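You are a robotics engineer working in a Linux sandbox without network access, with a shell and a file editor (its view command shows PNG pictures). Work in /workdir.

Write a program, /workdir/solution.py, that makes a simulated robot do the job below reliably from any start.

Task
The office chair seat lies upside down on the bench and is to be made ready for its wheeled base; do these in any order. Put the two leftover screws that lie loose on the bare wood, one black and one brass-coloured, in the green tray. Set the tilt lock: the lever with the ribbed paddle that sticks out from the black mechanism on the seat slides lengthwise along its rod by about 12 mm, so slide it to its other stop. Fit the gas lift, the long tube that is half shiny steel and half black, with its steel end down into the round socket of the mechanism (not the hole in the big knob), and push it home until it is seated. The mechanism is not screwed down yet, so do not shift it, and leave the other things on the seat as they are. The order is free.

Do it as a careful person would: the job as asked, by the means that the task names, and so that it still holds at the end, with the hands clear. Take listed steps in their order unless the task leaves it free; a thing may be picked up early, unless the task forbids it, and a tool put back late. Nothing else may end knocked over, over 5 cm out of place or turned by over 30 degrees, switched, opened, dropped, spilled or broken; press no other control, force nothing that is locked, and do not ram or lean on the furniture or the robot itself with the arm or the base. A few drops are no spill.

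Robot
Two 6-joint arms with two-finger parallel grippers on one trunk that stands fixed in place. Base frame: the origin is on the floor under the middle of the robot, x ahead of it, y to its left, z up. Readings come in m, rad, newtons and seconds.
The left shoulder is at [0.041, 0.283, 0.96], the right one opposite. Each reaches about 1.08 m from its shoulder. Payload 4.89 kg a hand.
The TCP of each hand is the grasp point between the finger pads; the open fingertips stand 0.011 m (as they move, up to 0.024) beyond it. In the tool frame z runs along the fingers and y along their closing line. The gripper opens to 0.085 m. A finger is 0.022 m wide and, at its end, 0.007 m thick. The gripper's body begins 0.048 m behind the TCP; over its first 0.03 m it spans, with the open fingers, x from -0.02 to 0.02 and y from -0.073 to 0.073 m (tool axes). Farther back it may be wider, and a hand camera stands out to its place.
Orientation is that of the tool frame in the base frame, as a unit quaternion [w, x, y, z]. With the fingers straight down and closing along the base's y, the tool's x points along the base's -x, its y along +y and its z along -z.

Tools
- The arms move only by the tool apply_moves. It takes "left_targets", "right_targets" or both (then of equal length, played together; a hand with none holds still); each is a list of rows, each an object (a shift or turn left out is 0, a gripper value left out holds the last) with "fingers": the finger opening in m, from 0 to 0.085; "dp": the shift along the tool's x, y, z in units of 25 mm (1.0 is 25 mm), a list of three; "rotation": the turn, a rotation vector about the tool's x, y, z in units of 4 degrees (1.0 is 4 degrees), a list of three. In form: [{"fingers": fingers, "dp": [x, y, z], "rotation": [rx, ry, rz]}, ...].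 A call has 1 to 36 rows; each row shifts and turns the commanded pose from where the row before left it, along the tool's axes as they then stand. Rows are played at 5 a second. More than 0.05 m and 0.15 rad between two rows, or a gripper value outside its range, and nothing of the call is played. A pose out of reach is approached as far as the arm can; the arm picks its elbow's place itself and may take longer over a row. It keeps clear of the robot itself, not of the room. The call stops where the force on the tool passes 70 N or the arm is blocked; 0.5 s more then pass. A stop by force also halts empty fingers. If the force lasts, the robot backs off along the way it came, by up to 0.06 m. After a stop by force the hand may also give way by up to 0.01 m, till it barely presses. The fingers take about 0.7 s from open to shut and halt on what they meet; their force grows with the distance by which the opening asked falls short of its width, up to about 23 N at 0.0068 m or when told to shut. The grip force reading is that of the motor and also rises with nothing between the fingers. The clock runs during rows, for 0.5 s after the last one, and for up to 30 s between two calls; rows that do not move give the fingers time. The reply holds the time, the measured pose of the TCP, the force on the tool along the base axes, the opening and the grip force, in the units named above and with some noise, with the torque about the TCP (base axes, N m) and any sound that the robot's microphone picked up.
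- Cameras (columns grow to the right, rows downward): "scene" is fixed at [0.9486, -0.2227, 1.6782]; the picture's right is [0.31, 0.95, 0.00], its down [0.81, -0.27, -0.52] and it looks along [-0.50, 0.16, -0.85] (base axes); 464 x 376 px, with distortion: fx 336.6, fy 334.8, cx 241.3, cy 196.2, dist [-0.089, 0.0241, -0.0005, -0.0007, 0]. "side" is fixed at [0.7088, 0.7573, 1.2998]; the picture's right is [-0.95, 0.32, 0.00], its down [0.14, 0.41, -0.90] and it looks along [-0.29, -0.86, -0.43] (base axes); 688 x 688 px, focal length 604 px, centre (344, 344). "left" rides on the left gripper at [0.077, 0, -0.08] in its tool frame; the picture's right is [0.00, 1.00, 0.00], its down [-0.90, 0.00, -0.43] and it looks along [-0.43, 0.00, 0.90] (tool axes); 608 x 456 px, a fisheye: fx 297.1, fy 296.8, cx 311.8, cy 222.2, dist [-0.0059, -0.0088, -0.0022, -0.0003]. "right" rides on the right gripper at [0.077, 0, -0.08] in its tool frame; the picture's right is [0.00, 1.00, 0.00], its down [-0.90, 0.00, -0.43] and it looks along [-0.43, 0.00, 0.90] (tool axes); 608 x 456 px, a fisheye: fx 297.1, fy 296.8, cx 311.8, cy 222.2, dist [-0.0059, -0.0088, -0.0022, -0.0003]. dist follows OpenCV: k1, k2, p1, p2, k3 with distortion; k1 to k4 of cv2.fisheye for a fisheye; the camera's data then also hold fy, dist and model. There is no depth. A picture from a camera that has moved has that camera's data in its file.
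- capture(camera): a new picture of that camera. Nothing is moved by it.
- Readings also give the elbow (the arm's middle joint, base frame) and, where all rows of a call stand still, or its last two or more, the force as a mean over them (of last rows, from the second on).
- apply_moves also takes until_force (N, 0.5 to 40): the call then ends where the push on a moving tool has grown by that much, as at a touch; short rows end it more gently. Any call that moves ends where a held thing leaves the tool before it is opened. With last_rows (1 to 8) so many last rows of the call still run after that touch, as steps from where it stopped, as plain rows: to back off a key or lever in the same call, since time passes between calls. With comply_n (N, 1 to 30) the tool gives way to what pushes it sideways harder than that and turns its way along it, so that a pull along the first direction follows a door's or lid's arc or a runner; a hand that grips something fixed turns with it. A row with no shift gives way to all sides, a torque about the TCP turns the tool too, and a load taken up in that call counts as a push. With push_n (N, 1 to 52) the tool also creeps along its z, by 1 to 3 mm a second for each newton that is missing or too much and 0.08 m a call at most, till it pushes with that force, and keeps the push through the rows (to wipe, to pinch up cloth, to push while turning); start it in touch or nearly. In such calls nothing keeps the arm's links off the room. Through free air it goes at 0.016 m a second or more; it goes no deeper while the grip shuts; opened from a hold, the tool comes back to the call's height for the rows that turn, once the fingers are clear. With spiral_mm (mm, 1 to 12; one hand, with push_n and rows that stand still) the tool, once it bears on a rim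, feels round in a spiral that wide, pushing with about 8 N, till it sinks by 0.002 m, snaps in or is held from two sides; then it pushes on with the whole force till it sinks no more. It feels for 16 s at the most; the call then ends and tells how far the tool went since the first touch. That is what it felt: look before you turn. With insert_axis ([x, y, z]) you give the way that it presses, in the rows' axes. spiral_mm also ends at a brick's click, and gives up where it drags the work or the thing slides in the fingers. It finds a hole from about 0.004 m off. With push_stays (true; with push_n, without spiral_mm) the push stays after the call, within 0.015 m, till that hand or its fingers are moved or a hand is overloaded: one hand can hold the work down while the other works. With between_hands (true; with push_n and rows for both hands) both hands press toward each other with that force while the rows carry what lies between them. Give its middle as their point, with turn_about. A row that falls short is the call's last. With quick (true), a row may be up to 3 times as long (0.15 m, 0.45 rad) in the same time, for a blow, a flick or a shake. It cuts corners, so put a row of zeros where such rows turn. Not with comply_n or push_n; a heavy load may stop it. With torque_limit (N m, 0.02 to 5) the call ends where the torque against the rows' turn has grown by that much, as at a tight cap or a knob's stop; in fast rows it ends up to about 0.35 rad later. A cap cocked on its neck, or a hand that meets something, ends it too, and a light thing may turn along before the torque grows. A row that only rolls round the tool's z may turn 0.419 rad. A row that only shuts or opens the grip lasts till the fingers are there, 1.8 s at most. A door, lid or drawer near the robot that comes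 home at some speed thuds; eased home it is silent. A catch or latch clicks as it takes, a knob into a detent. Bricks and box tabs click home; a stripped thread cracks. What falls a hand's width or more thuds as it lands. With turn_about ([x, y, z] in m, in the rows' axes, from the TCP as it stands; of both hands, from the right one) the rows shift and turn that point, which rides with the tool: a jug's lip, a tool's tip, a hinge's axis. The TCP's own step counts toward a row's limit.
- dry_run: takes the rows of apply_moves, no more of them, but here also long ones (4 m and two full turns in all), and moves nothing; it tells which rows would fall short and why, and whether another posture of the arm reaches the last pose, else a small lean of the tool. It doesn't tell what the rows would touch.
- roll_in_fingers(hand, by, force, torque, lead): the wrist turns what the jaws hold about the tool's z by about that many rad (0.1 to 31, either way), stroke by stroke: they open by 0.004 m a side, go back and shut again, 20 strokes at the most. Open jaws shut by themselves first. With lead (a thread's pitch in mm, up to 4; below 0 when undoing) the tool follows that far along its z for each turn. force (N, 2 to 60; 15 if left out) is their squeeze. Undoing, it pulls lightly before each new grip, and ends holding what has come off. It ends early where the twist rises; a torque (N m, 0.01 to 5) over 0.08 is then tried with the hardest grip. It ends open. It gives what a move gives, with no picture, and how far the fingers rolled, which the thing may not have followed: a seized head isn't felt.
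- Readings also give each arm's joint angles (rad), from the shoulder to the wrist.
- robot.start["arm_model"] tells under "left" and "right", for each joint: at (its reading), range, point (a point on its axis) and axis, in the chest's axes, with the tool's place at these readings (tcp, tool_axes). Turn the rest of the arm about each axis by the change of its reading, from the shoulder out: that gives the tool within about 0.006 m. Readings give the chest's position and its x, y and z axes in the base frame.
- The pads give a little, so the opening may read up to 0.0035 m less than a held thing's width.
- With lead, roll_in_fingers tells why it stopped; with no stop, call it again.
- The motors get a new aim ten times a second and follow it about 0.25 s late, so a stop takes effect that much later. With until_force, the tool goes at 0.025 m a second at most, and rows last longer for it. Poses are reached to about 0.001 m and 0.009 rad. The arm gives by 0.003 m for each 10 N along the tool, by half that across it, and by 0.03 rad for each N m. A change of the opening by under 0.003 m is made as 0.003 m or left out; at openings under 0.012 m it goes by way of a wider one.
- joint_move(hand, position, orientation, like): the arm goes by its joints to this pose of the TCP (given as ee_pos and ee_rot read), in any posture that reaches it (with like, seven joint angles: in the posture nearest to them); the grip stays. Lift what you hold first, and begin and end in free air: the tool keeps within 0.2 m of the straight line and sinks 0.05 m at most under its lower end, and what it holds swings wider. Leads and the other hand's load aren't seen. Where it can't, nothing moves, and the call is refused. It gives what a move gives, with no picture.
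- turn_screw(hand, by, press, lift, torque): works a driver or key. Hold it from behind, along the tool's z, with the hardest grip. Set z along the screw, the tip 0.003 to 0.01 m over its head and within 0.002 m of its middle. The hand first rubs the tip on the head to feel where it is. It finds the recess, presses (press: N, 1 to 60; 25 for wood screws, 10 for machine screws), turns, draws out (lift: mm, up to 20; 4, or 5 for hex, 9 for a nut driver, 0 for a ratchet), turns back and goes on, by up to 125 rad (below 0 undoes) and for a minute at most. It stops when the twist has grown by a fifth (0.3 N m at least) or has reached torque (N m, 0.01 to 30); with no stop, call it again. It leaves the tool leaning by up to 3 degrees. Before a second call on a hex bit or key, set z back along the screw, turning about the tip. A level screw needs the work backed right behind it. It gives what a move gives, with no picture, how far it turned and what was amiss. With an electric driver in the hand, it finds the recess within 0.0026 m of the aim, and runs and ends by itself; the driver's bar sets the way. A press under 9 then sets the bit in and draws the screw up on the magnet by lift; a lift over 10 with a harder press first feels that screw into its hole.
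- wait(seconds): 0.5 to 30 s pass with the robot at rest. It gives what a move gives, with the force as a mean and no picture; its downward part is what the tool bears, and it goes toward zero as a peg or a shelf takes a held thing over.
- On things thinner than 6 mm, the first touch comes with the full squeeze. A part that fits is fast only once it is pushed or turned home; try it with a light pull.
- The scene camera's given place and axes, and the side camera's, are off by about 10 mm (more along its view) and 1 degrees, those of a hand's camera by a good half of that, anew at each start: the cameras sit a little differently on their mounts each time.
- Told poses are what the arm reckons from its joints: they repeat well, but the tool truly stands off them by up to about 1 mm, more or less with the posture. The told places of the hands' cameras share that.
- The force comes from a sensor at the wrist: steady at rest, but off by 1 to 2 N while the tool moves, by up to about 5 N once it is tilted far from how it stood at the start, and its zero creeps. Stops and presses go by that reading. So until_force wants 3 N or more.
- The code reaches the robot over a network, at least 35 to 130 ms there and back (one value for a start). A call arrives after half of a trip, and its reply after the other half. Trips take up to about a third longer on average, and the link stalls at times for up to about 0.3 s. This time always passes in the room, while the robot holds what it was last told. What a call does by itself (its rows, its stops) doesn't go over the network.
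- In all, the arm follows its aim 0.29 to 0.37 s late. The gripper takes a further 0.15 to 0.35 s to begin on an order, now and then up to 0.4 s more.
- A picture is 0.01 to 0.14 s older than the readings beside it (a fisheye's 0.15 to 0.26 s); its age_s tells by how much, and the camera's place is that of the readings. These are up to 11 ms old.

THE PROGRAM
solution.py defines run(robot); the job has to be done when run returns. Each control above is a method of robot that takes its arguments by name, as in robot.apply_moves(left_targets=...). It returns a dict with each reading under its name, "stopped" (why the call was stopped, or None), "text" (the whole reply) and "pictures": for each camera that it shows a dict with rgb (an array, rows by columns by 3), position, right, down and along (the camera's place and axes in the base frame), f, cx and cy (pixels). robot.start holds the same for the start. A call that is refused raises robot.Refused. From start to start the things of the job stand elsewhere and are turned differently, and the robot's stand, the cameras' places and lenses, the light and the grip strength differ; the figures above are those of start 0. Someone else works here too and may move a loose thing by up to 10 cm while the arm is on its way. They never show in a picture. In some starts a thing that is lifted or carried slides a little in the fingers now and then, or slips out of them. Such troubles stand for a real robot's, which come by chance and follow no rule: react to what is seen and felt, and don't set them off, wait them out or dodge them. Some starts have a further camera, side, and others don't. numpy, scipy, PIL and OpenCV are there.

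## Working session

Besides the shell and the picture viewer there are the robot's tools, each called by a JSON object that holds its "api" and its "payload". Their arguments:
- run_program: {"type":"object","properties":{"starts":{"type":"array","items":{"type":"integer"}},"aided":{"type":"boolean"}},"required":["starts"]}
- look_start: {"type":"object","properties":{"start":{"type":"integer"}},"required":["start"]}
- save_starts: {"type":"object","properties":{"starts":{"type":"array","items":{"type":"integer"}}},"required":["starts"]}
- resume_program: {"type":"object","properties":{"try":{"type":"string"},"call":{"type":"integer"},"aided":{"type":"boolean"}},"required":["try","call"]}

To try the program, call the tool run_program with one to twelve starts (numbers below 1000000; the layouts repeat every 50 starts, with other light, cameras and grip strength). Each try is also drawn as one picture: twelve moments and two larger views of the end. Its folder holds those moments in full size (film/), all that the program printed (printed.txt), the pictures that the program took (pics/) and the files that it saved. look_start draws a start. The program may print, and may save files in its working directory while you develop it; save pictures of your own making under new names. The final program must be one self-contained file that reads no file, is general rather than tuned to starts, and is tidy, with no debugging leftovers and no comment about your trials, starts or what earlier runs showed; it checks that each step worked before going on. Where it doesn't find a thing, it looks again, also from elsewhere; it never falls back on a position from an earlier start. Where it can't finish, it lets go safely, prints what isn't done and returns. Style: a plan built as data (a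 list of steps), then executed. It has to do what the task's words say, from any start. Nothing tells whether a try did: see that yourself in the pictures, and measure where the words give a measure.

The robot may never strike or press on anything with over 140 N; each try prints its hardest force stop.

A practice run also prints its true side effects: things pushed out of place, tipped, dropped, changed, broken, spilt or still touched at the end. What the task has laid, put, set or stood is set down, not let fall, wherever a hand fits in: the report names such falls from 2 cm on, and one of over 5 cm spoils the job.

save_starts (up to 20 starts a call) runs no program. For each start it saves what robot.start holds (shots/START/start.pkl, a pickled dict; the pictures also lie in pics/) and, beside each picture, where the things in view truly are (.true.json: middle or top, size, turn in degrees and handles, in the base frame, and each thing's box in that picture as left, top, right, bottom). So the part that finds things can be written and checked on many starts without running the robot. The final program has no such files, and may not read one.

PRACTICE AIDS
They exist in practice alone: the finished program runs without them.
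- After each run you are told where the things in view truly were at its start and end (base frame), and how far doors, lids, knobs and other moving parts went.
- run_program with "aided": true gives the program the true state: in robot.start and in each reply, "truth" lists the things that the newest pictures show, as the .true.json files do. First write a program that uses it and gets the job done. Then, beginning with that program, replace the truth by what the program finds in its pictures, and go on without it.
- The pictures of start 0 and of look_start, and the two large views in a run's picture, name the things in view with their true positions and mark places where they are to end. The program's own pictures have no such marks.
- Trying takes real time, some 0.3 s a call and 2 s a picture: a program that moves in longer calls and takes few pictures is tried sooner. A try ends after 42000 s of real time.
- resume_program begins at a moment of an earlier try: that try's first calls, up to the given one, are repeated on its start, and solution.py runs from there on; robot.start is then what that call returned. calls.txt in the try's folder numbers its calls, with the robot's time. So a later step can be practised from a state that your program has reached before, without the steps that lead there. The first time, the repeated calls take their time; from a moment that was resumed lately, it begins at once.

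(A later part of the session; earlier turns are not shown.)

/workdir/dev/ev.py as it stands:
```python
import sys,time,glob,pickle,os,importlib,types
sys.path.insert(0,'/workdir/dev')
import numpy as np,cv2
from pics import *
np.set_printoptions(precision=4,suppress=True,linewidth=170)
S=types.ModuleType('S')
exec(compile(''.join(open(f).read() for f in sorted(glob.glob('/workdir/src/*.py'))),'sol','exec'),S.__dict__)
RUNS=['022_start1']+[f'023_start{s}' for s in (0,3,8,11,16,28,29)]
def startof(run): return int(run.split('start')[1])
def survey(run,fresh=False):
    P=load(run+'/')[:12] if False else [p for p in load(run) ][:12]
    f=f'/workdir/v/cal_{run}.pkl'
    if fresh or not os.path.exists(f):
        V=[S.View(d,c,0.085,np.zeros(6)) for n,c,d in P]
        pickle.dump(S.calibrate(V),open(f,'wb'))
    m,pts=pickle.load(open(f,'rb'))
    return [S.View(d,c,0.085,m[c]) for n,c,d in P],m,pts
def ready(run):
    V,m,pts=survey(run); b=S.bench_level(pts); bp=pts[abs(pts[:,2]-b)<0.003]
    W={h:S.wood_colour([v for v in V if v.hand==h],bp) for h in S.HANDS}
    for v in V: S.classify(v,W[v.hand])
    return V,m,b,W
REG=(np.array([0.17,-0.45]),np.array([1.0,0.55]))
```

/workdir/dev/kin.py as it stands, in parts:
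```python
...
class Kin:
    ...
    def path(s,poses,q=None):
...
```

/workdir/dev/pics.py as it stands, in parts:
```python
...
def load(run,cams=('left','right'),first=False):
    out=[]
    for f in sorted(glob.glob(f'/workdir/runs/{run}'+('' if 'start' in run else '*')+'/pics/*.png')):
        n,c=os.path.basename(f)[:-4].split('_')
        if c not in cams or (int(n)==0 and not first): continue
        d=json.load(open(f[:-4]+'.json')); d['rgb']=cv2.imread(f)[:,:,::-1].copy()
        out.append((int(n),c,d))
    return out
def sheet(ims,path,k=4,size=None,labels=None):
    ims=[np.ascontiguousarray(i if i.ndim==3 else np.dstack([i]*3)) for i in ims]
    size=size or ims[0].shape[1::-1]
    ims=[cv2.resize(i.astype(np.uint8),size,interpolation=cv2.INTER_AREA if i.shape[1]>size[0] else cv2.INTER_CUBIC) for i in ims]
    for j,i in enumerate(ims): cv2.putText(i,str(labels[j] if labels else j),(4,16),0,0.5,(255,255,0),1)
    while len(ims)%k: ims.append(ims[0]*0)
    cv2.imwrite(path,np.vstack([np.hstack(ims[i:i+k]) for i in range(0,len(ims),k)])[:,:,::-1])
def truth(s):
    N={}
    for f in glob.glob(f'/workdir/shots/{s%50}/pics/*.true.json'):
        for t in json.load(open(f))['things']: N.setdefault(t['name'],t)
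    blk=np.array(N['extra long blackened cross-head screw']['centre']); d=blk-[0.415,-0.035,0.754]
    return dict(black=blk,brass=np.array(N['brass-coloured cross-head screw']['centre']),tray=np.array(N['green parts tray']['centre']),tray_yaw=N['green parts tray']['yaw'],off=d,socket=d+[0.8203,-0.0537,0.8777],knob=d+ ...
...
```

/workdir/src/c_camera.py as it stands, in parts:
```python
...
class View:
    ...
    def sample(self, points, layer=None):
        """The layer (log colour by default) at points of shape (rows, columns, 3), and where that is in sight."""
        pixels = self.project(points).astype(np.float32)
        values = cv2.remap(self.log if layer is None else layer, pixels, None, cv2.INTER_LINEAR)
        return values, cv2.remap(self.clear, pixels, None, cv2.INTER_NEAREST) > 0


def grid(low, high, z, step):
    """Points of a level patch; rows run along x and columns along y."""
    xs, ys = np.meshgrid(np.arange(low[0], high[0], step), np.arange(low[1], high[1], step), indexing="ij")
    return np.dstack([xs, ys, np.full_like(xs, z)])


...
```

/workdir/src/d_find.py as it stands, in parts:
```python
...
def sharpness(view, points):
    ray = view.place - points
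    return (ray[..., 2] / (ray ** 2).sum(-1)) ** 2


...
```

View /workdir/start0/pics/000_side.png

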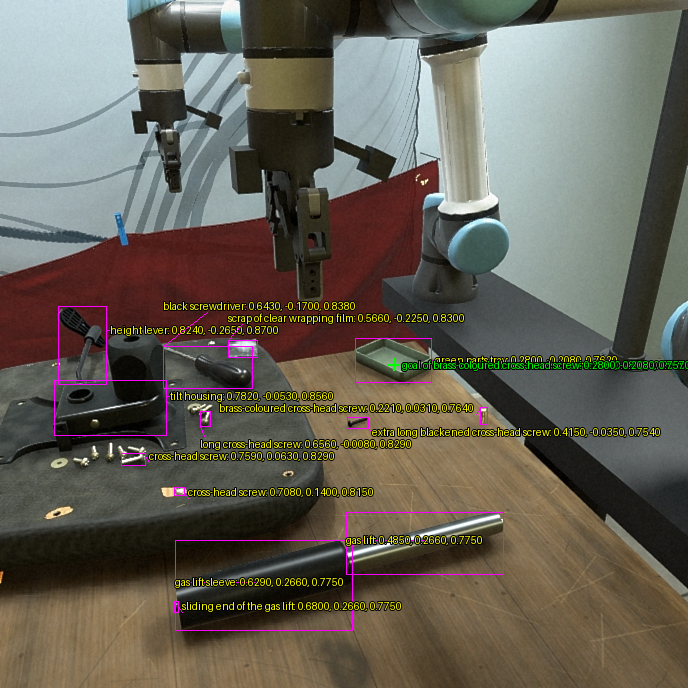

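```bash
cd /workdir; cat dev/explib.py dev/t_head.py; ls runs/021_start0 runs/021_start0/pics; cat runs/021_start0/printed.txt | head -80; cat dev/kin.py; python3 - <<'E'
import sys; sys.path.insert(0,'dev')
from pics import *
np.set_printoptions(precision=3,suppress=True)
for s in range(35):
    t=truth(s); print(s,t['off'][:2],'brass',t['brass'][:2],'tray',t['tray'][:2],round(t['tray_yaw']))
E
```

```text
import numpy as np, pickle, time
from scipy.spatial.transform import Rotation as Rot
DOWN=np.diag([-1.,1,-1])
def Rz(a): return Rot.from_euler('z',a,degrees=True).as_matrix()
def Ry(a): return Rot.from_euler('y',a,degrees=True).as_matrix()
def Rx(a): return Rot.from_euler('x',a,degrees=True).as_matrix()
class X:
    def __init__(s,robot):
        s.r=robot; s.last=robot.start; s.shots=[]
    def pose(s,h):
        q=s.last[h+'_ee_rot']
        return np.array(s.last[h+'_ee_pos']),Rot.from_quat([q[1],q[2],q[3],q[0]]).as_matrix()
    def rows(s,h,p,R,step=0.04,turn=0.12,fingers=None):
        p0,R0=s.pose(h); p=np.array(p,float)
        R=R0 if R is None else R
        rv=Rot.from_matrix(R0.T@R).as_rotvec()
        n=int(max(1,np.ceil(np.linalg.norm(p-p0)/step),np.ceil(np.linalg.norm(rv)/turn)))
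        out=[]
        for i in range(n):
            Ri=R0@Rot.from_rotvec(rv*i/n).as_matrix()
            row={'dp':list(Ri.T@(p-p0)/n/0.025),'rotation':list(np.degrees(rv)/n/4)}
            if fingers is not None: row['fingers']=fingers
            out.append(row)
        return out
    def do(s,h,rows,**k):
        s.last=s.r.apply_moves(**{h+'_targets':rows},**k); return s.last
    def go(s,h,p,R=None,step=0.04,turn=0.12,fingers=None,hold=2,quiet=False,**k):
        rows=s.rows(h,p,R,step,turn,fingers)+[{}]*hold
        for i in range(0,len(rows),36):
            s.do(h,rows[i:i+36],**k)
            if s.last['stopped']: break
        pp,RR=s.pose(h)
        if not quiet: print('go',h,np.round(p,4),'err',np.round((pp-p)*1000,1),'rot',None if R is None else round(np.degrees(Rot.from_matrix(RR.T@R).magnitude()),2),'F',s.last[h+'_force'],'w',s.last[h+'_grip_width'],'t',s.last['time'],s.last['stopped'],list(s.last.get('pictures',{})))
    def shot(s,cam,name=''):
        r=s.r.capture(camera=cam)
        s.shots.append((name,cam,r))
        return r
    def view(s,h,target,dist,yaw=0,lean=0,name=''):
        R=Rz(yaw)@DOWN@Ry(lean)
        along=R@np.array([-0.43,0,0.903])
        cam=np.array(target)-along*dist
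        s.go(h,cam-R@np.array([0.077,0,-0.08]),R)
        return s.shot(h,name)
    def save(s):
        pickle.dump(s.shots,open('shots.pkl','wb'))
def snd(x): return [l for l in x.last['text'].split('\n') if not l.startswith(('left','right','time','chest'))]
def tr(r): return [(t['centre'],t.get('tilt')) for t in r['truth'] if t['name'] in('gas lift','tilt mechanism')]
S=np.array([0.8205,-0.0538,0.975])
Rr=lambda a:Rz(a)@Ry(-60)@DOWN
B=['right','left']
def step(x,hs,d,n=3,**kw):
    k={}
    d=np.array([0,0,d]) if np.isscalar(d) else np.array(d)
    for h in hs:
        p,R=x.pose(h)
        k[h+'_targets']=[{'dp':list(R.T@d/0.025)}]+[{}]*n
    x.last=x.r.apply_moves(**k,**kw)
    return rep(x)
def rep(x):
    F=[x.last.get(h+'_mean force',x.last[h+'_force'])[2] for h in ('left','right')]
    print('L%.1f:%.1f R%.1f:%.1f'%((x.pose('left')[0][2]-1.075)*1e3,F[0],(x.pose('right')[0][2]-S[2])*1e3,F[1]),*snd(x),end=' | ')
    x.snap='snap' in x.last['text']
    return sum(F)
def grip(x,hs,w,n=6):
    x.last=x.r.apply_moves(**{h+'_targets':[{'fingers':w}]+[{}]*n for h in hs}); print('grip',hs,w,end=' '); rep(x)
runs/021_start0:
calls.txt
film
film.png
pics
printed.txt
solution.py

runs/021_start0/pics:
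032_side.json
032_side.png
036_side.json
036_side.png
039_side.json
039_side.png
L-2.9:-7.7 R-0.2:0.5 | L-3.1:-0.2 R-0.1:0.5 | [([0.82, -0.053, 0.991], 0), ([0.811, -0.053, 0.847], 0)]
grip ['right'] 0 L-3.4:2.5 R-0.1:0.5 | L-2.7:4.4 R0.9:3.8 heard: snap | [([0.82, -0.053, 0.992], 0), ([0.811, -0.053, 0.847], 0)]
grip ['right', 'left'] 0.085 L-2.6:0.0 R-1.6:0.9 | [([0.82, -0.053, 0.992], 0), ([0.811, -0.053, 0.847], 0)]
import numpy as np,pickle
from scipy.spatial.transform import Rotation as Rot
from explib import *
st=pickle.load(open('/workdir/shots/0/start.pkl','rb'))
class Kin:
    def __init__(s,start,h):
        m=start['arm_model'][h]; k=[0,1,3,4,5,6]
        s.at=np.array(m['at'])[k]; s.rng=np.array(m['range'])[k]
        s.pt=np.array(m['point'])[k]+start['chest position']; s.ax=np.array(m['axis'])[k]; s.ax/=np.linalg.norm(s.ax,axis=1)[:,None]
        s.tcp=np.array(m['tcp'])+start['chest position']; s.R=Rot.from_matrix(np.array(m['tool_axes']).T).as_matrix()
    def fk(s,q):
        R=np.eye(3);t=np.zeros(3);P=[];A=[]
        for i in range(6):
            P.append(R@s.pt[i]+t);A.append(R@s.ax[i])
            Q=Rot.from_rotvec(s.ax[i]*(q[i]-s.at[i])).as_matrix()
            t=t+R@(s.pt[i]-Q@s.pt[i]);R=R@Q
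        return R@s.tcp+t,R@s.R,np.array(P),np.array(A)
    def ik(s,p,R,q):
        q=q.copy()
        for it in range(60):
            p0,R0,P,A=s.fk(q)
            e=np.r_[p-p0,Rot.from_matrix(R@R0.T).as_rotvec()*0.3]
            if np.linalg.norm(e)<1e-4: return q,True
            J=np.vstack([np.cross(A,p0-P).T,A.T*0.3])
            d=np.linalg.solve(J.T@J+1e-4*np.eye(6),J.T@e)
            q=np.clip(q+d*min(1,0.3/np.abs(d).max()),s.rng[:,0],s.rng[:,1])
        return q,False
    def path(s,poses,q=None):
        q=s.at if q is None else q; Q=[]
        for p,R in poses:
            p0,R0,_,_=s.fk(q); rv=Rot.from_matrix(R0.T@R).as_rotvec(); p=np.array(p)
            n=int(max(np.linalg.norm(p-p0)/0.05,np.linalg.norm(rv)/0.15))+1
            for i in range(1,n+1):
                q,ok=s.ik(p0+(p-p0)*i/n,R0@Rot.from_rotvec(rv*i/n).as_matrix(),q)
                if not ok: return None
            Q.append(q)
        return Q
if __name__=='__main__':
    np.set_printoptions(precision=2,suppress=True,linewidth=150)
    L=Kin(st,'left');Rr=Kin(st,'right')
    print(L.fk(np.array([-0.033,-0.127,1.799,1.672,1.571,-0.033]))[:2])
    # gas lift: grasp, then stand it over the socket
    for dx,dy in [(0,0.05),(0.1,-0.05)]:
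      for flip in (0,180):
        for phi in (0,20,40):
          for yaw in (0,-30,-60):
            G=Ry(phi)@Rz(flip)@DOWN
            g=np.array([0.55+dx,0.266+dy,0.775])
            U=Rz(yaw)@Ry(-90)@G
            S=np.array([0.81+dx,-0.053+dy,0.87+0.21])
            Q=L.path([(g+[0,0,0.2],Rz(-flip/2)@DOWN),(g+[0,0,0.2],G),(g,G),(g+[0,0,0.25],G),(g+[0.1,0,0.35],U),(S+[0,0,0.05],U),(S-[0,0,0.04],U)])
            print(dx,dy,flip,phi,yaw,None if Q is None else (Q[2],Q[-2]))
0 [0. 0.] brass [0.221 0.031] tray [ 0.28  -0.208] -65
1 [0. 0.] brass [0.434 0.139] tray [ 0.283 -0.118] -13
2 [0.1 0. ] brass [0.538 0.224] tray [ 0.335 -0.119] 105
3 [ 0.1  -0.05] brass [0.61  0.169] tray [ 0.396 -0.143] 91
4 [0.05 0.  ] brass [0.486 0.034] tray [ 0.355 -0.235] -107
5 [0.05 0.  ] brass [ 0.526 -0.051] tray [ 0.327 -0.025] -176
6 [0.05 0.05] brass [0.316 0.173] tray [ 0.418 -0.071] -176
7 [0. 0.] brass [0.382 0.048] tray [ 0.319 -0.203] -74
8 [ 0.   -0.05] brass [0.339 0.144] tray [ 0.301 -0.273] -65
9 [0. 0.] brass [ 0.48  -0.015] tray [ 0.273 -0.045] 139
10 [ 0.05 -0.05] brass [0.319 0.137] tray [ 0.303 -0.258] 124
11 [ 0.05 -0.05] brass [ 0.433 -0.12 ] tray [ 0.283 -0.283] 82
12 [0.   0.05] brass [0.438 0.159] tray [ 0.345 -0.11 ] -90
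13 [0. 0.] brass [0.222 0.094] tray [ 0.265 -0.199] 6
14 [0.05 0.05] brass [ 0.509 -0.071] tray [ 0.403 -0.106] -113
15 [0.1 0. ] brass [0.506 0.157] tray [ 0.383 -0.037] -149
16 [0.05 0.  ] brass [ 0.526 -0.166] tray [ 0.358 -0.239] 38
17 [0.05 0.05] brass [0.45  0.113] tray [0.328 0.074] 105
18 [0.05 0.  ] brass [0.488 0.135] tray [ 0.326 -0.022] 141
19 [0. 0.] brass [0.383 0.229] tray [ 0.278 -0.198] 166
20 [0.05 0.  ] brass [ 0.315 -0.102] tray [ 0.452 -0.184] -6
21 [0.05 0.05] brass [0.356 0.158] tray [ 0.469 -0.162] -106
22 [0.05 0.  ] brass [0.389 0.039] tray [ 0.326 -0.174] 74
23 [0. 0.] brass [0.436 0.001] tray [ 0.268 -0.019] -64
24 [0.1  0.05] brass [0.543 0.08 ] tray [0.41  0.005] 107
25 [0.05 0.  ] brass [0.414 0.198] tray [ 0.341 -0.205] 40
26 [0.1 0. ] brass [ 0.565 -0.138] tray [ 0.37 -0.09] -82
27 [0.05 0.  ] brass [ 0.398 -0.036] tray [ 0.43  -0.152] -71
28 [ 0.1  -0.05] brass [ 0.387 -0.144] tray [ 0.443 -0.282] -33
29 [0.1 0. ] brass [0.591 0.309] tray [ 0.499 -0.22 ] 159
30 [0.1 0. ] brass [0.427 0.163] tray [ 0.344 -0.144] -81
31 [0. 0.] brass [ 0.317 -0.035] tray [ 0.287 -0.149] 65
32 [0. 0.] brass [0.391 0.05 ] tray [ 0.3   -0.215] -153
33 [ 0.1  -0.05] brass [0.372 0.132] tray [ 0.391 -0.025] 29
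34 [0.1 0. ] brass [ 0.545 -0.081] tray [ 0.34  -0.191] 108
```

```bash
cd /workdir; for r in 005 007 011 021; do echo "=== $r"; awk '/^def run/{p=1} p' runs/${r}_start0/solution.py; done; cat runs/011_start0/printed.txt | head -40; cat runs/007_start0/printed.txt | head -40
```

```text
=== 005
def run(robot):
    x=X(robot)
    T={t['name']:t for t in robot.start['truth']}
    off=np.array(T['tilt housing']['centre'])-[0.782,-0.053,0.856]
    g=np.array([0.565,0.266,0.775])+off
    G=Ry(20)@DOWN
    x.go('left',g+[0,0,0.12],G)
    x.go('left',g,G,step=0.02)
    x.go('left',g,G)
    x.do('left',[{'fingers':0}]+[{}]*4);print(x.last['left_grip_width'])
    p0,R0=x.pose('left')
    tip=R0.T@(np.array([0.339,0.266,0.775])+off-p0)
    x.shot('left','held')
    x.go('left',g+[0,0,0.12],G,step=0.02)
    U=Rz(-35)@Ry(-90)@G
    x.go('left',g+[0,0,0.38],U,step=0.03,turn=0.1)
    x.shot('left','up')
    S=np.array([0.8215,-0.052,0.877])+off
    x.go('left',S-U@tip+[0,0.12,0.05],U,step=0.03)
    x.go('left',S-U@tip+[0,0,0.02],U,step=0.02)
    x.go('left',S-U@tip+[0,0,0.02],U,step=0.02)
    x.shot('left','over')
    x.view('right',S+[0,0,0.03],0.3,40,-30,'tip')
    x.view('right',S+[0,0,0.03],0.3,95,-30,'tip')
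    print(x.last['left_mean force'])
    for i in range(40):
        x.do('left',[{'dp':list(U.T@[0,0,-0.002/0.025])},{},{},{}])
        F=np.array(x.last['left_mean force'])
        print(i,np.round((x.pose('left')[0]+U@tip-S)*1000,1),F,x.last['left_torque'],snd(x))
        if F[2]>45: break
    x.shot('right','in');x.shot('left','in');x.shot('side','in')
    ax=np.array([0.08,1,-0.03]);ax/=np.linalg.norm(ax)
    P=np.array([0.817,-0.259,0.865])+off+ax*0.025
    R=Rot.from_rotvec(ax*np.radians(-15)).as_matrix()@Rz(90-4.6)@DOWN
    x.go('right',P-R[:,2]*0.12,R,fingers=0.04)
    x.shot('right','above')
    x.go('right',P-R[:,2]*0.008,R,step=0.02)
    x.do('right',[{'fingers':0}]+[{}]*4)
    for i in range(24):
        x.do('right',[{'dp':list(R.T@ax*0.001/0.025)},{},{},{}])
        F=np.array(x.last['right_mean force'])
        print(i,round((x.pose('right')[0]-P)@ax*1000,1),round(F@ax,1),x.last['left_mean force'],snd(x))
        if abs(F@ax)>22: break
    x.shot('right','pushed')
    x.do('right',[{'fingers':0.04}]+[{}]*4)
    x.go('right',P-R[:,2]*0.12,R)
    x.shot('right','above')
    x.save()
=== 007
def run(robot):
    x=X(robot)
    S=np.array([0.821,-0.0526,0.877])
    x.go('right',S+[-0.02,-0.1,0.13],DOWN,fingers=0)
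    x.go('right',S+[0,0,0.04],DOWN)
    x.go('right',S+[0,0,0.04],DOWN)
    x.go('right',S+[0,0,-0.02],DOWN,step=0.003,until_force=6)
    print('probe tcp',x.pose('right')[0]-S,x.last['right_force'])
    x.shot('right','probe')
    x.go('right',S+[0,0,0.06],DOWN)
    x.go('right',S+[-0.05,-0.2,0.15],DOWN,fingers=0.085)
    g=np.array([0.565,0.266,0.775])
    G=Ry(20)@DOWN
    x.go('left',g+[0,0,0.12],G)
    x.go('left',g,G,step=0.02)
    x.do('left',[{'fingers':0}]+[{}]*4)
    p0,R0=x.pose('left')
    tip=R0.T@(np.array([0.339,0.266,0.775])-p0)
    x.go('left',g+[0,0,0.12],G,step=0.02)
    U=Rz(-35)@Ry(-90)@G
    x.go('left',g+[0,0,0.38],U,step=0.03,turn=0.1)
    x.go('left',S-U@tip+[0,0.12,0.05],U,step=0.03)
    x.go('left',S-U@tip+[0,0,0.02],U,step=0.02)
    x.view('right',S+[0,0,0.01],0.2,95,-40,'tip')
    x.go('left',S-U@tip+[0,0,-0.03],U,step=0.003,until_force=4)
    print(np.round((x.pose('left')[0]+U@tip-S)*1000,1))
    print(tr(x.shot('right','touch')))
    x.do('left',[{}]*8,push_n=18,spiral_mm=5,insert_axis=list(U.T@[0,0,-1.]))
    print(x.last['stopped'],snd(x),np.round((x.pose('left')[0]+U@tip-S)*1000,1),x.last['left_force'])
    print(tr(x.shot('right','spiral')))
    x.save()
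=== 011
def run(robot):
    x=X(robot)
    x.do('left',[{}]*3)
    S=np.array([0.8205,-0.0535,0.877])
    p0,U=x.pose('left')
    def step(h,dz):
        R=x.pose(h)[1]
        x.do(h,[{'dp':list(R.T@[0,0,dz/0.025])},{},{},{}])
        F=np.array(x.last[h+'_mean force'])
        print(h,np.round((x.pose(h)[0]-p0)*1000,1),F.round(1),x.last['left_mean force'][2],snd(x))
        return F[2]
    step('left',-0.003)
    ax=np.array([0.06,1,0]);ax/=np.linalg.norm(ax)
    P=np.array([0.817,-0.259,0.865])+ax*0.025
    R=Rot.from_rotvec(ax*np.radians(-15)).as_matrix()@Rz(90-4.6)@DOWN
    x.go('right',P-R[:,2]*0.12,R,fingers=0.04,quiet=True)
    x.go('right',P-R[:,2]*0.008,R,step=0.02,quiet=True)
    x.do('right',[{'fingers':0}]+[{}]*4)
    x.do('right',[{'dp':list(R.T@ax*0.001/0.025)}]*14+[{}]*3);print(x.pose('right')[0]-P,x.last['right_force'],snd(x))
    x.do('right',[{'fingers':0.04}]+[{}]*4)
    x.go('right',P-R[:,2]*0.12,R,quiet=True)
    step('left',0.008)
    for i in range(20):
        if step('left',-0.002)>17: break
    print(tr(x.shot('side','p')))
    for i in range(16):
        if step('left',0.003)<-15: break
    print(tr(x.shot('side','p')))
    x.save()
=== 021
def run(robot):
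    x=X(robot)
    x.do('left',[{}]*3)
    x.go('right',S-Rr(85)[:,2]*0.08,Rr(85),fingers=0.05,quiet=True)
    x.go('right',S,Rr(85),step=0.02,quiet=True)
    for i in range(10):
        if step(x,['left'],-0.002)>0: break
    print(tr(x.shot('side','p')))
    grip(x,['right'],0)
    for i in range(14):
        if step(x,B,-0.001)>40 or x.snap: break
    print(tr(x.shot('side','p')))
    grip(x,B,0.085,14)
    print(tr(x.shot('side','p')))
left [-0.7  0.3 -1.4] [ 4.1  3.9 -4.7] -4.67 []
[-0.00089731  0.01224488  0.0074    ] [1.1, -6.3, 0.4] ['heard: click']
left [0.  0.3 4.5] [ 3.9  4.2 -9. ] -9.05 []
left [0.2 0.1 2.9] [ 3.9  4.4 -9. ] -8.98 []
left [-0.2  0.2  0.9] [ 4.   4.  -8.7] -8.68 []
left [-0.5  0.1 -1. ] [ 4.2  4.1 -9. ] -8.98 []
left [-0.3  0.  -1.4] [ 4.4  4.3 -4.9] -4.88 []
left [-0.6  0.2 -2.1] [4.2 4.1 2.6] 2.58 []
left [-1.   0.5 -2.9] [4.4 4.  4.8] 4.83 []
left [-1.3  0.5 -3.9] [4.6 3.8 6.9] 6.93 []
left [-1.8  0.6 -4.5] [3.8 3.7 9.2] 9.2 []
left [-1.5  0.7 -5.7] [ 3.5  3.9 11.8] 11.84 []
left [-1.7  0.7 -6.4] [ 3.6  3.9 14.1] 14.09 []
left [-2.1  0.8 -7.1] [ 3.7  3.7 15.9] 15.87 []
left [-1.9  0.6 -8.1] [ 3.6  3.8 18.1] 18.11 []
[('gas lift sle', [0.818, -0.052, 1.13], -0.0), ('gas lift', [0.819, -0.053, 0.985], None), ('sliding end ', [0.817, -0.052, 1.18], -0.0)]
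left [-2.   0.7 -7.1] [ 3.9  3.9 15.6] 15.61 []
left [-1.4  0.7 -5.6] [ 4.   4.1 11.8] 11.81 []
left [-1.1  0.4 -4.3] [4.5 3.8 8.6] 8.57 []
left [-0.6  0.3 -3.1] [4.4 3.6 5.8] 5.82 []
left [-0.7  0.1 -1.9] [5.  3.6 2.9] 2.86 []
left [-0.4  0.3 -1. ] [ 4.9  3.6 -2.5] -2.49 []
left [0.3 0.1 1.5] [ 4.   3.9 -9. ] -9.04 []
left [-0.3  0.1  4.4] [ 4.1  3.9 -9.4] -9.37 []
left [ 0.4 -0.2  7.5] [ 4.   3.8 -9.4] -9.37 []
left [-0.1  0.  10.8] [ 4.2  4.  -9.6] -9.58 []
left [ 0.4 -0.3 13.4] [ 4.4  3.9 -9.6] -9.63 []
left [ 0.  -0.2 16.6] [ 3.9  3.5 -9.4] -9.36 []
left [ 0.5  0.5 19.3] [ 3.9  4.  -9.4] -9.39 []
left [ 0.   0.7 22.4] [ 3.8  3.8 -9. ] -8.96 []
left [ 0.2  0.5 25.4] [ 4.1  3.8 -9.3] -9.32 []
left [ 0.6  0.2 28.4] [ 3.8  4.2 -9.1] -9.13 []
[('gas lift sle', [0.821, -0.053, 1.166], -0.0), ('gas lift', [0.821, -0.053, 1.021], None), ('sliding end ', [0.821, -0.053, 1.216], -0.0)]
go right [ 0.801  -0.1526  1.007 ] err [-0.3  0.1 -0.3] rot 0.26 F [0.0, -0.3, 0.0] w 0.0 t 2.7 None []
go right [ 0.821  -0.0526  0.917 ] err [-0.2  0.3  1. ] rot 0.28 F [0.4, 0.0, -0.1] w 0.0 t 4.6 None []
go right [ 0.821  -0.0526  0.917 ] err [0.1 0.3 0.1] rot 0.28 F [0.0, 0.0, -0.1] w 0.0 t 6.0 None []
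go right [ 0.821  -0.0526  0.857 ] err [-0.4 -0.5 10.2] rot 0.62 F [1.3, 0.2, 1.7] w 0.0 t 10.6 stopped in row 20 (right hand): the force on the tool changed by as much as was asked; the commanded pose now lies on the row's line, as far along as the tool got []
probe tcp [-0.0004 -0.0005 -0.0098] [1.3, 0.2, 1.7]
go right [ 0.821  -0.0526  0.937 ] err [-0.4 -0.2 -0.3] rot 0.36 F [-0.3, 0.1, -0.3] w 0.0 t 12.1 None []
go right [ 0.771  -0.2526  1.027 ] err [ 0.5 -0.1 -0.2] rot 0.16 F [0.5, 0.5, -0.5] w 0.085 t 14.4 None []
go left [0.565 0.266 0.895] err [-0.3  0.5 -0.3] rot 0.12 F [-0.3, -1.3, -0.3] w 0.085 t 16.7 None []
go left [0.565 0.266 0.775] err [ 0.4 -0.5  0.2] rot 0.12 F [-0.7, -0.8, -0.3] w 0.085 t 19.0 None []
go left [0.565 0.266 0.895] err [-0.4  0.5 -0.3] rot 0.41 F [-1.2, -0.9, -10.8] w 0.0503 t 23.6 None []
go left [0.565 0.266 1.155] err [ 0.9 -0.4 -0.4] rot 0.29 F [4.5, 4.0, -9.4] w 0.0503 t 28.2 None []
go left [0.8206 0.0675 1.1534] err [ 0.1  0.1 -0.5] rot 0.34 F [4.0, 4.0, -9.4] w 0.0503 t 31.5 None []
go left [ 0.8206 -0.0525  1.1234] err [-0.3 -0.4  0.4] rot 0.18 F [4.1, 4.2, -9.2] w 0.0503 t 34.0 None []
go right [ 0.8272 -0.1239  0.9583] err [0.2 0.1 0.5] rot 0.14 F [0.2, -0.7, 0.7] w 0.085 t 38.1 None []
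go left [ 0.8206 -0.0525  1.0734] err [-0.6 -0.6  0.3] rot 0.18 F [3.9, 4.0, -8.7] w 0.0503 t 42.8 None []
[ -0.6  -0.6 -29.7]
[('gas lift sle', [0.82, -0.053, 1.138], 0.0), ('gas lift', [0.82, -0.054, 0.993], None), ('sliding end ', [0.82, -0.053, 1.188], 0.0004)]
None ['the left tool went since the first touch: [0.0003, -0.0053, 0.0003]'] [ -1.6  -5.7 -31. ] [5.9, 6.3, -1.1]
[('gas lift sle', [0.82, -0.06, 1.136], 0.0), ('gas lift', [0.82, -0.057, 0.992], None), ('sliding end ', [0.82, -0.061, 1.186], 0.0005)]
```

```bash
cd /workdir; python3 dev/pics.py 023_start29; python3 -c "
import json
d=json.load(open('shots/0/pics/000_scene.true.json'))
for t in d['things']: print(t)
print({k:v for k,v in d.items() if k!='things'})"
```

```text
{'name': 'extra long blackened cross-head screw', 'centre': [0.415, -0.035, 0.754], 'size': [0.012, 0.012, 0.039], 'yaw': -90.0, 'tilt': 85, 'foot_top_z': [0.745, 0.763]}
{'name': 'green parts tray', 'centre': [0.28, -0.208, 0.762], 'size': [0.13, 0.09, 0.025], 'yaw': -65.0, 'tilt': 0, 'foot_top_z': [0.75, 0.775], 'box': [160, 158, 206, 197]}
{'name': 'brass-coloured cross-head screw', 'centre': [0.221, 0.031, 0.764], 'size': [0.012, 0.012, 0.029], 'yaw': 9.0, 'tilt': 0, 'foot_top_z': [0.75, 0.779]}
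{'name': 'tilt housing', 'centre': [0.782, -0.053, 0.856], 'moves': 'turns', 'axis': [0.06, 1.0, 0.0], 'pivot': [0.8, -0.052, 0.853], 'now': -0.0, 'shut_open': [0.0, 14.0], 'box': [263, 274, 317, 334]}
{'name': 'cross-head screw', 'centre': [0.615, -0.265, 0.815], 'size': [0.012, 0.012, 0.029], 'yaw': -90.0, 'tilt': 0, 'foot_top_z': [0.8, 0.829]}
{'name': 'height lever', 'centre': [0.824, -0.265, 0.87], 'handles': [[0.841, -0.299, 0.896]], 'moves': 'turns', 'axis': [0.08, 1.0, -0.03], 'pivot': [0.817, -0.259, 0.865], 'now': -0.0, 'shut_open': [0.0, 25.0], 'box': [182, 316, 296, 365]}
{'name': 'scrap of clear wrapping film', 'centre': [0.566, -0.225, 0.83], 'corners': [[0.594, -0.201, 0.825], [0.546, -0.188, 0.825], [0.536, -0.257, 0.825], [0.585, -0.259, 0.825]], 'top_z': 0.841, 'own_corners': [[0.546, -0.188, 0.825], [0.536, -0.257, 0.825], [0.585, -0.259, 0.825], [0.594, -0.201, 0.825]], 'lies_open': 0.87, 'box': [184, 236, 209, 256]}
{'name': 'cross-head screw', 'centre': [0.749, -0.274, 0.815], 'size': [0.012, 0.012, 0.029], 'yaw': -90.0, 'tilt': 0, 'foot_top_z': [0.8, 0.829]}
{'name': 'left front armrest thread', 'centre': [0.575, 0.15, 0.79], 'moves': 'slides', 'axis': [0.0, 0.0, 1.0], 'now': -0.0, 'shut_open': [0.0, 0.0]}
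{'name': 'cross-head screw', 'centre': [0.708, 0.14, 0.815], 'size': [0.012, 0.012, 0.029], 'yaw': -90.0, 'tilt': 0, 'foot_top_z': [0.8, 0.829]}
{'name': 'gas lift sleeve', 'centre': [0.629, 0.266, 0.775], 'moves': 'turns', 'axis': [1.0, 0.0, 0.0], 'pivot': [0.661, 0.266, 0.775], 'now': 0.0, 'shut_open': [0.0, 360.0], 'box': [342, 195, 386, 256]}
{'name': 'gas lift', 'centre': [0.485, 0.266, 0.775], 'size': [0.028, 0.028, 0.29], 'yaw': 90.0, 'tilt': 90, 'foot_top_z': [0.759, 0.791], 'box': [318, 150, 352, 200]}
{'name': 'sliding end of the gas lift', 'centre': [0.68, 0.266, 0.775], 'moves': 'slides', 'axis': [-1.0, 0.0, 0.0], 'now': 0.0005, 'shut_open': [0.0, 0.085]}
{'name': 'black screwdriver', 'centre': [0.643, -0.17, 0.838], 'size': [0.036, 0.032, 0.222], 'yaw': -147.0, 'tilt': 88, 'foot_top_z': [0.818, 0.858], 'handles': [[0.608, -0.117, 0.84]], 'box': [196, 232, 254, 299]}
{'name': 'long cross-head screw', 'centre': [0.656, -0.008, 0.829], 'size': [0.012, 0.012, 0.034], 'yaw': -37.0, 'tilt': 84, 'foot_top_z': [0.82, 0.838], 'box': [278, 250, 291, 254]}
{'name': 'cross-head screw', 'centre': [0.759, 0.063, 0.829], 'size': [0.012, 0.012, 0.029], 'yaw': 62.0, 'tilt': 83, 'foot_top_z': [0.82, 0.839], 'box': [320, 274, 327, 286]}
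{'time_s': 0.0}
```

View /workdir/v/a.png

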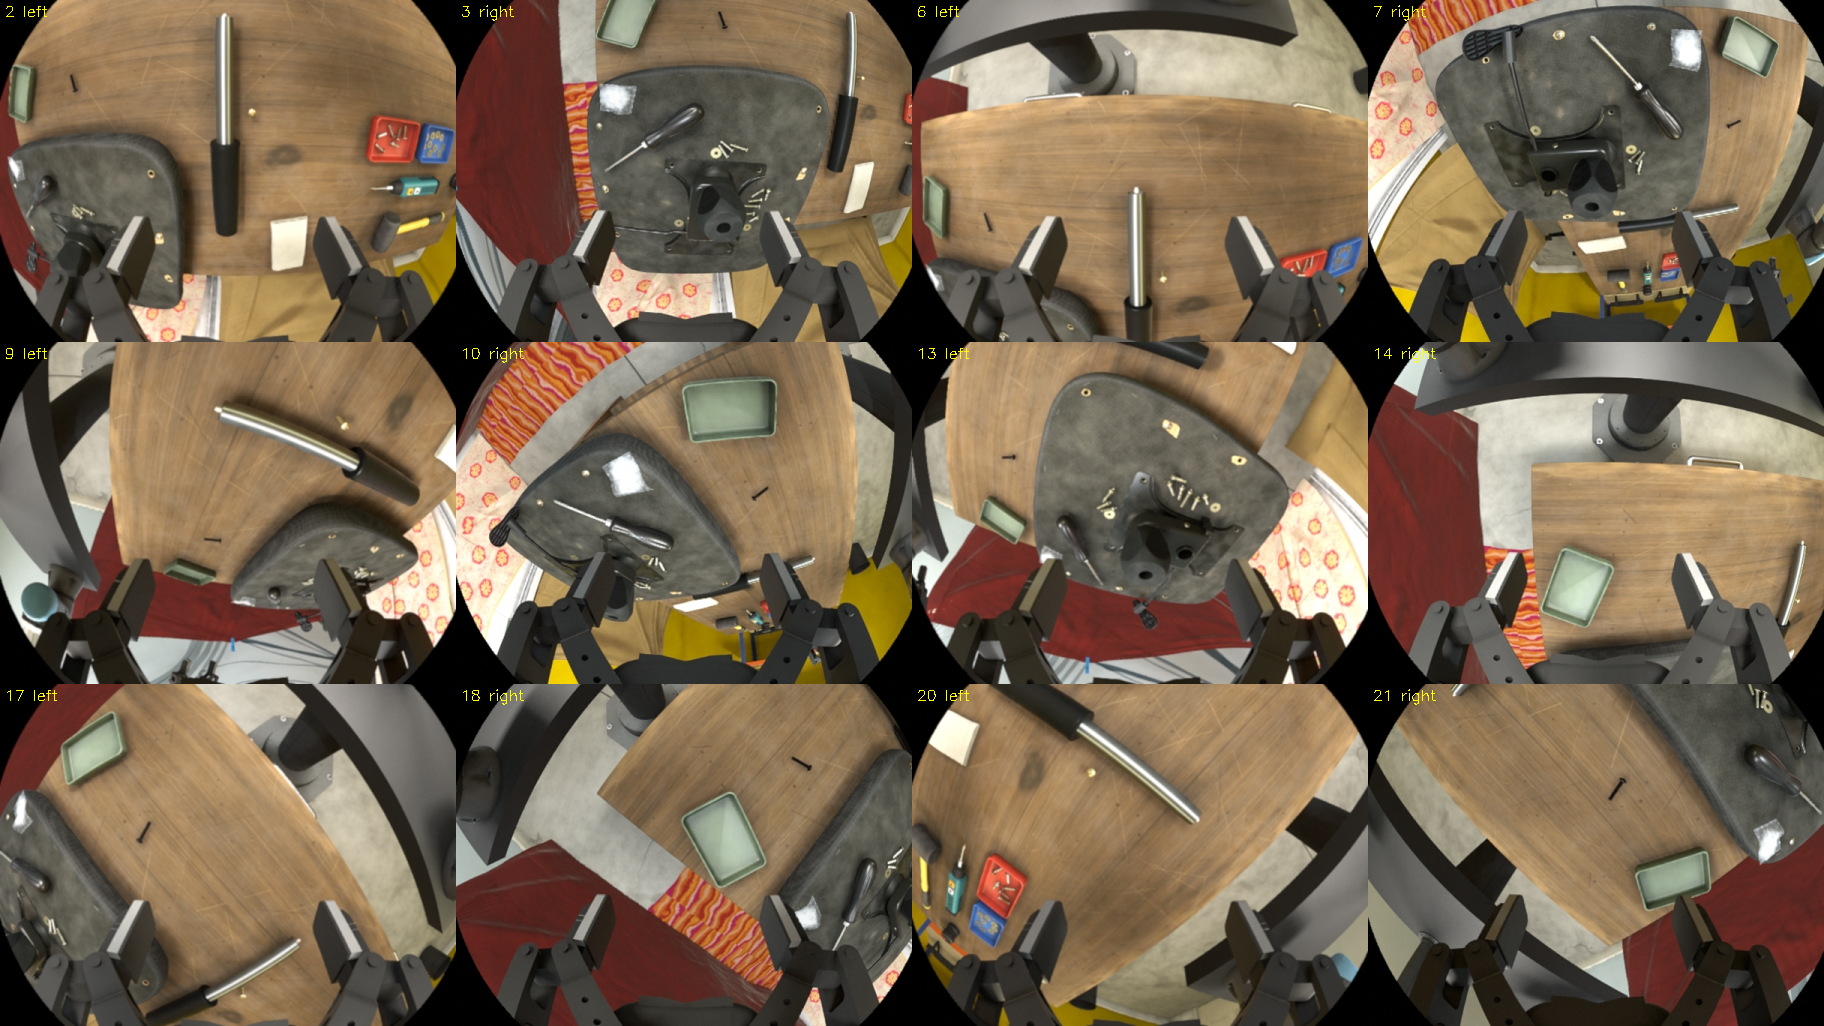

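```bash
cd /workdir; cat > /tmp/m1.py <<'E'
from ev import *
ims=[]
for run in RUNS:
    V,m,b,W=ready(run); T=truth(startof(run))
    for c,z in ((T['socket'],b+.1277),(T['knob'],b+.204)):
        P=S.grid(c-0.045,c+0.045,z,0.0006)
        tot=0;w=0
        for v in V:
            val,seen=v.sample(P); k=seen*S.sharpness(v,P); tot=tot+val[...,1]*k; w=w+k
        g=tot/np.maximum(w,1e-9)
        ims.append(np.clip((g-2.3)*110,0,255))
sheet(ims,'/workdir/v/a.png',8,(200,200))
V,m,b,W=ready(RUNS[3]); T=truth(startof(RUNS[3]))
ims=[]
for c,z in ((T['socket'],b+.1277),(T['knob'],b+.204)):
    P=S.grid(c-0.045,c+0.045,z,0.0006)
    for v in V:
        val,seen=v.sample(P); ims.append(np.clip((val[...,1]-2.3)*110,0,255)*seen)
sheet(ims,'/workdir/v/b.png',12,(134,134))
a=cv2.imread('/workdir/v/a.png');bb=cv2.imread('/workdir/v/b.png')
cv2.imwrite('/workdir/v/a.png',np.vstack([a,bb[:,:1600]]))
E
PYTHONPATH=dev python3 /tmp/m1.py
```

```text
Traceback (most recent call last):
  File "/tmp/m1.py", line 1, in <module>
    from ev import *
  File "/workdir/dev/ev.py", line 3, in <module>
    import numpy as np,cv2
ModuleNotFoundError: No module named 'cv2'
```

View /workdir/v/a.png

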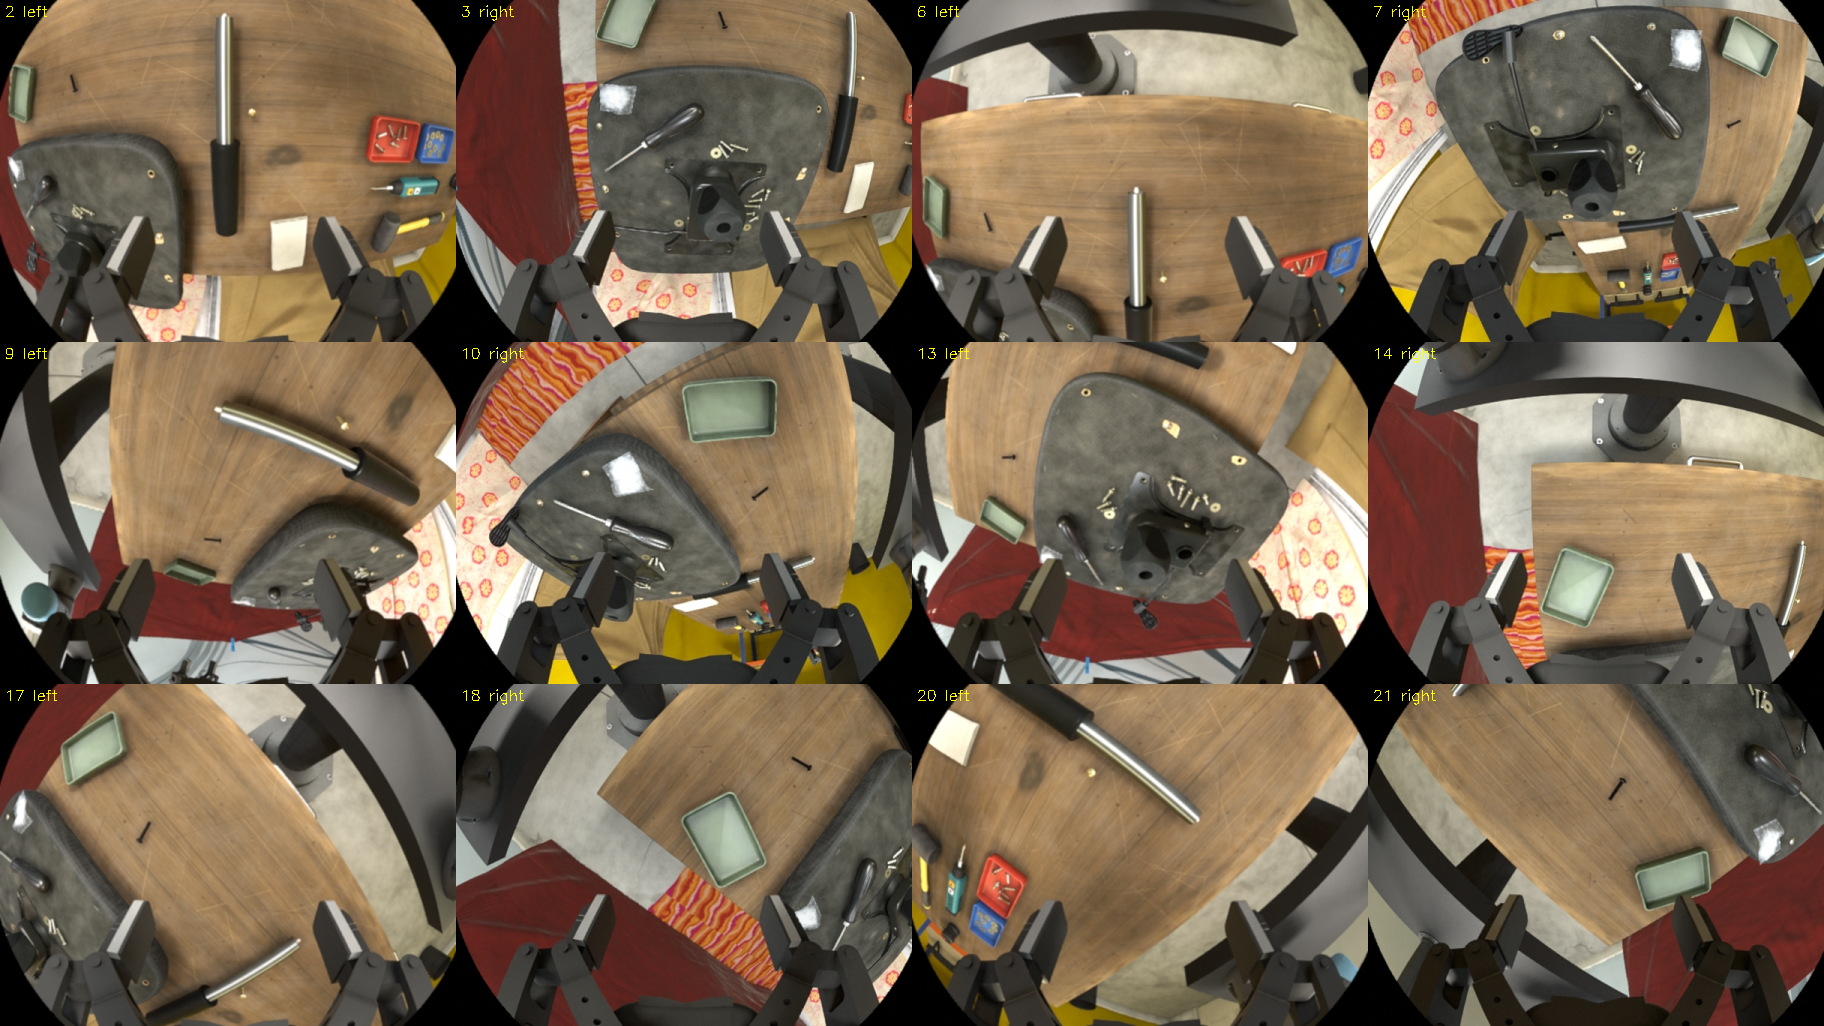

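```bash
cd /workdir; echo $PYTHONPATH; cat > dev/py <<'E'
#!/bin/bash
PYTHONPATH=$PYTHONPATH:/workdir/dev exec python3 "$@"
E
chmod +x dev/py; dev/py /tmp/m1.py
```

```text
(no output)
```

View /workdir/v/a.png

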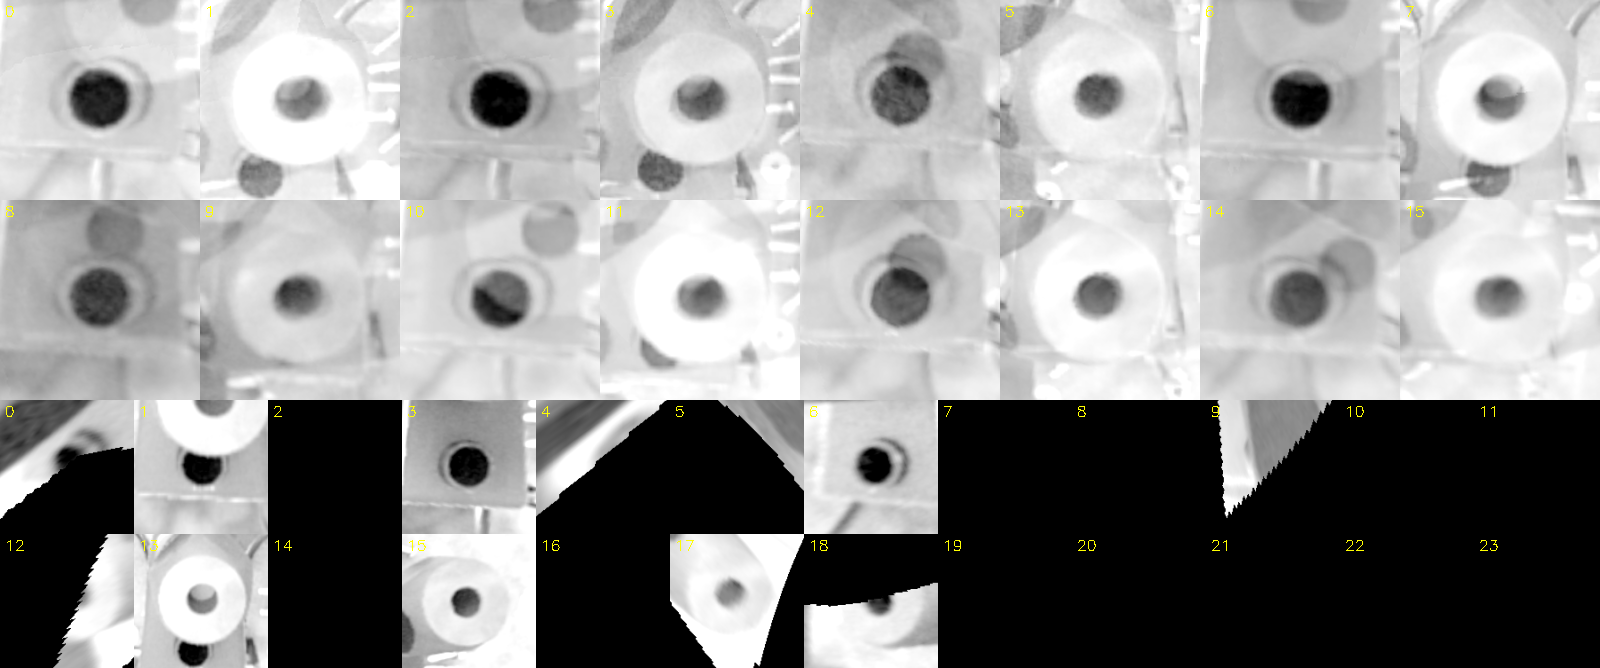

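```bash
cd /workdir; ls runs/005_start0/pics | grep png | tr '\n' ' '; dev/py - <<'E'
from pics import *
P=load('005_start0')
print([(p[0],p[1]) for p in P])
sheet([p[2]['rgb'] for p in P[:9]],'/workdir/v/a.png',3,(608,456),[f'{p[0]} {p[1]}' for p in P])
E
```

```text
000_left.png 000_right.png 000_scene.png 000_side.png 006_left.png 010_left.png 015_left.png 017_right.png 020_right.png 071_right.png 072_left.png 073_side.png 075_right.png 107_right.png 111_right.png [(6, 'left'), (10, 'left'), (15, 'left'), (17, 'right'), (20, 'right'), (71, 'right'), (72, 'left'), (75, 'right'), (107, 'right'), (111, 'right')]
```

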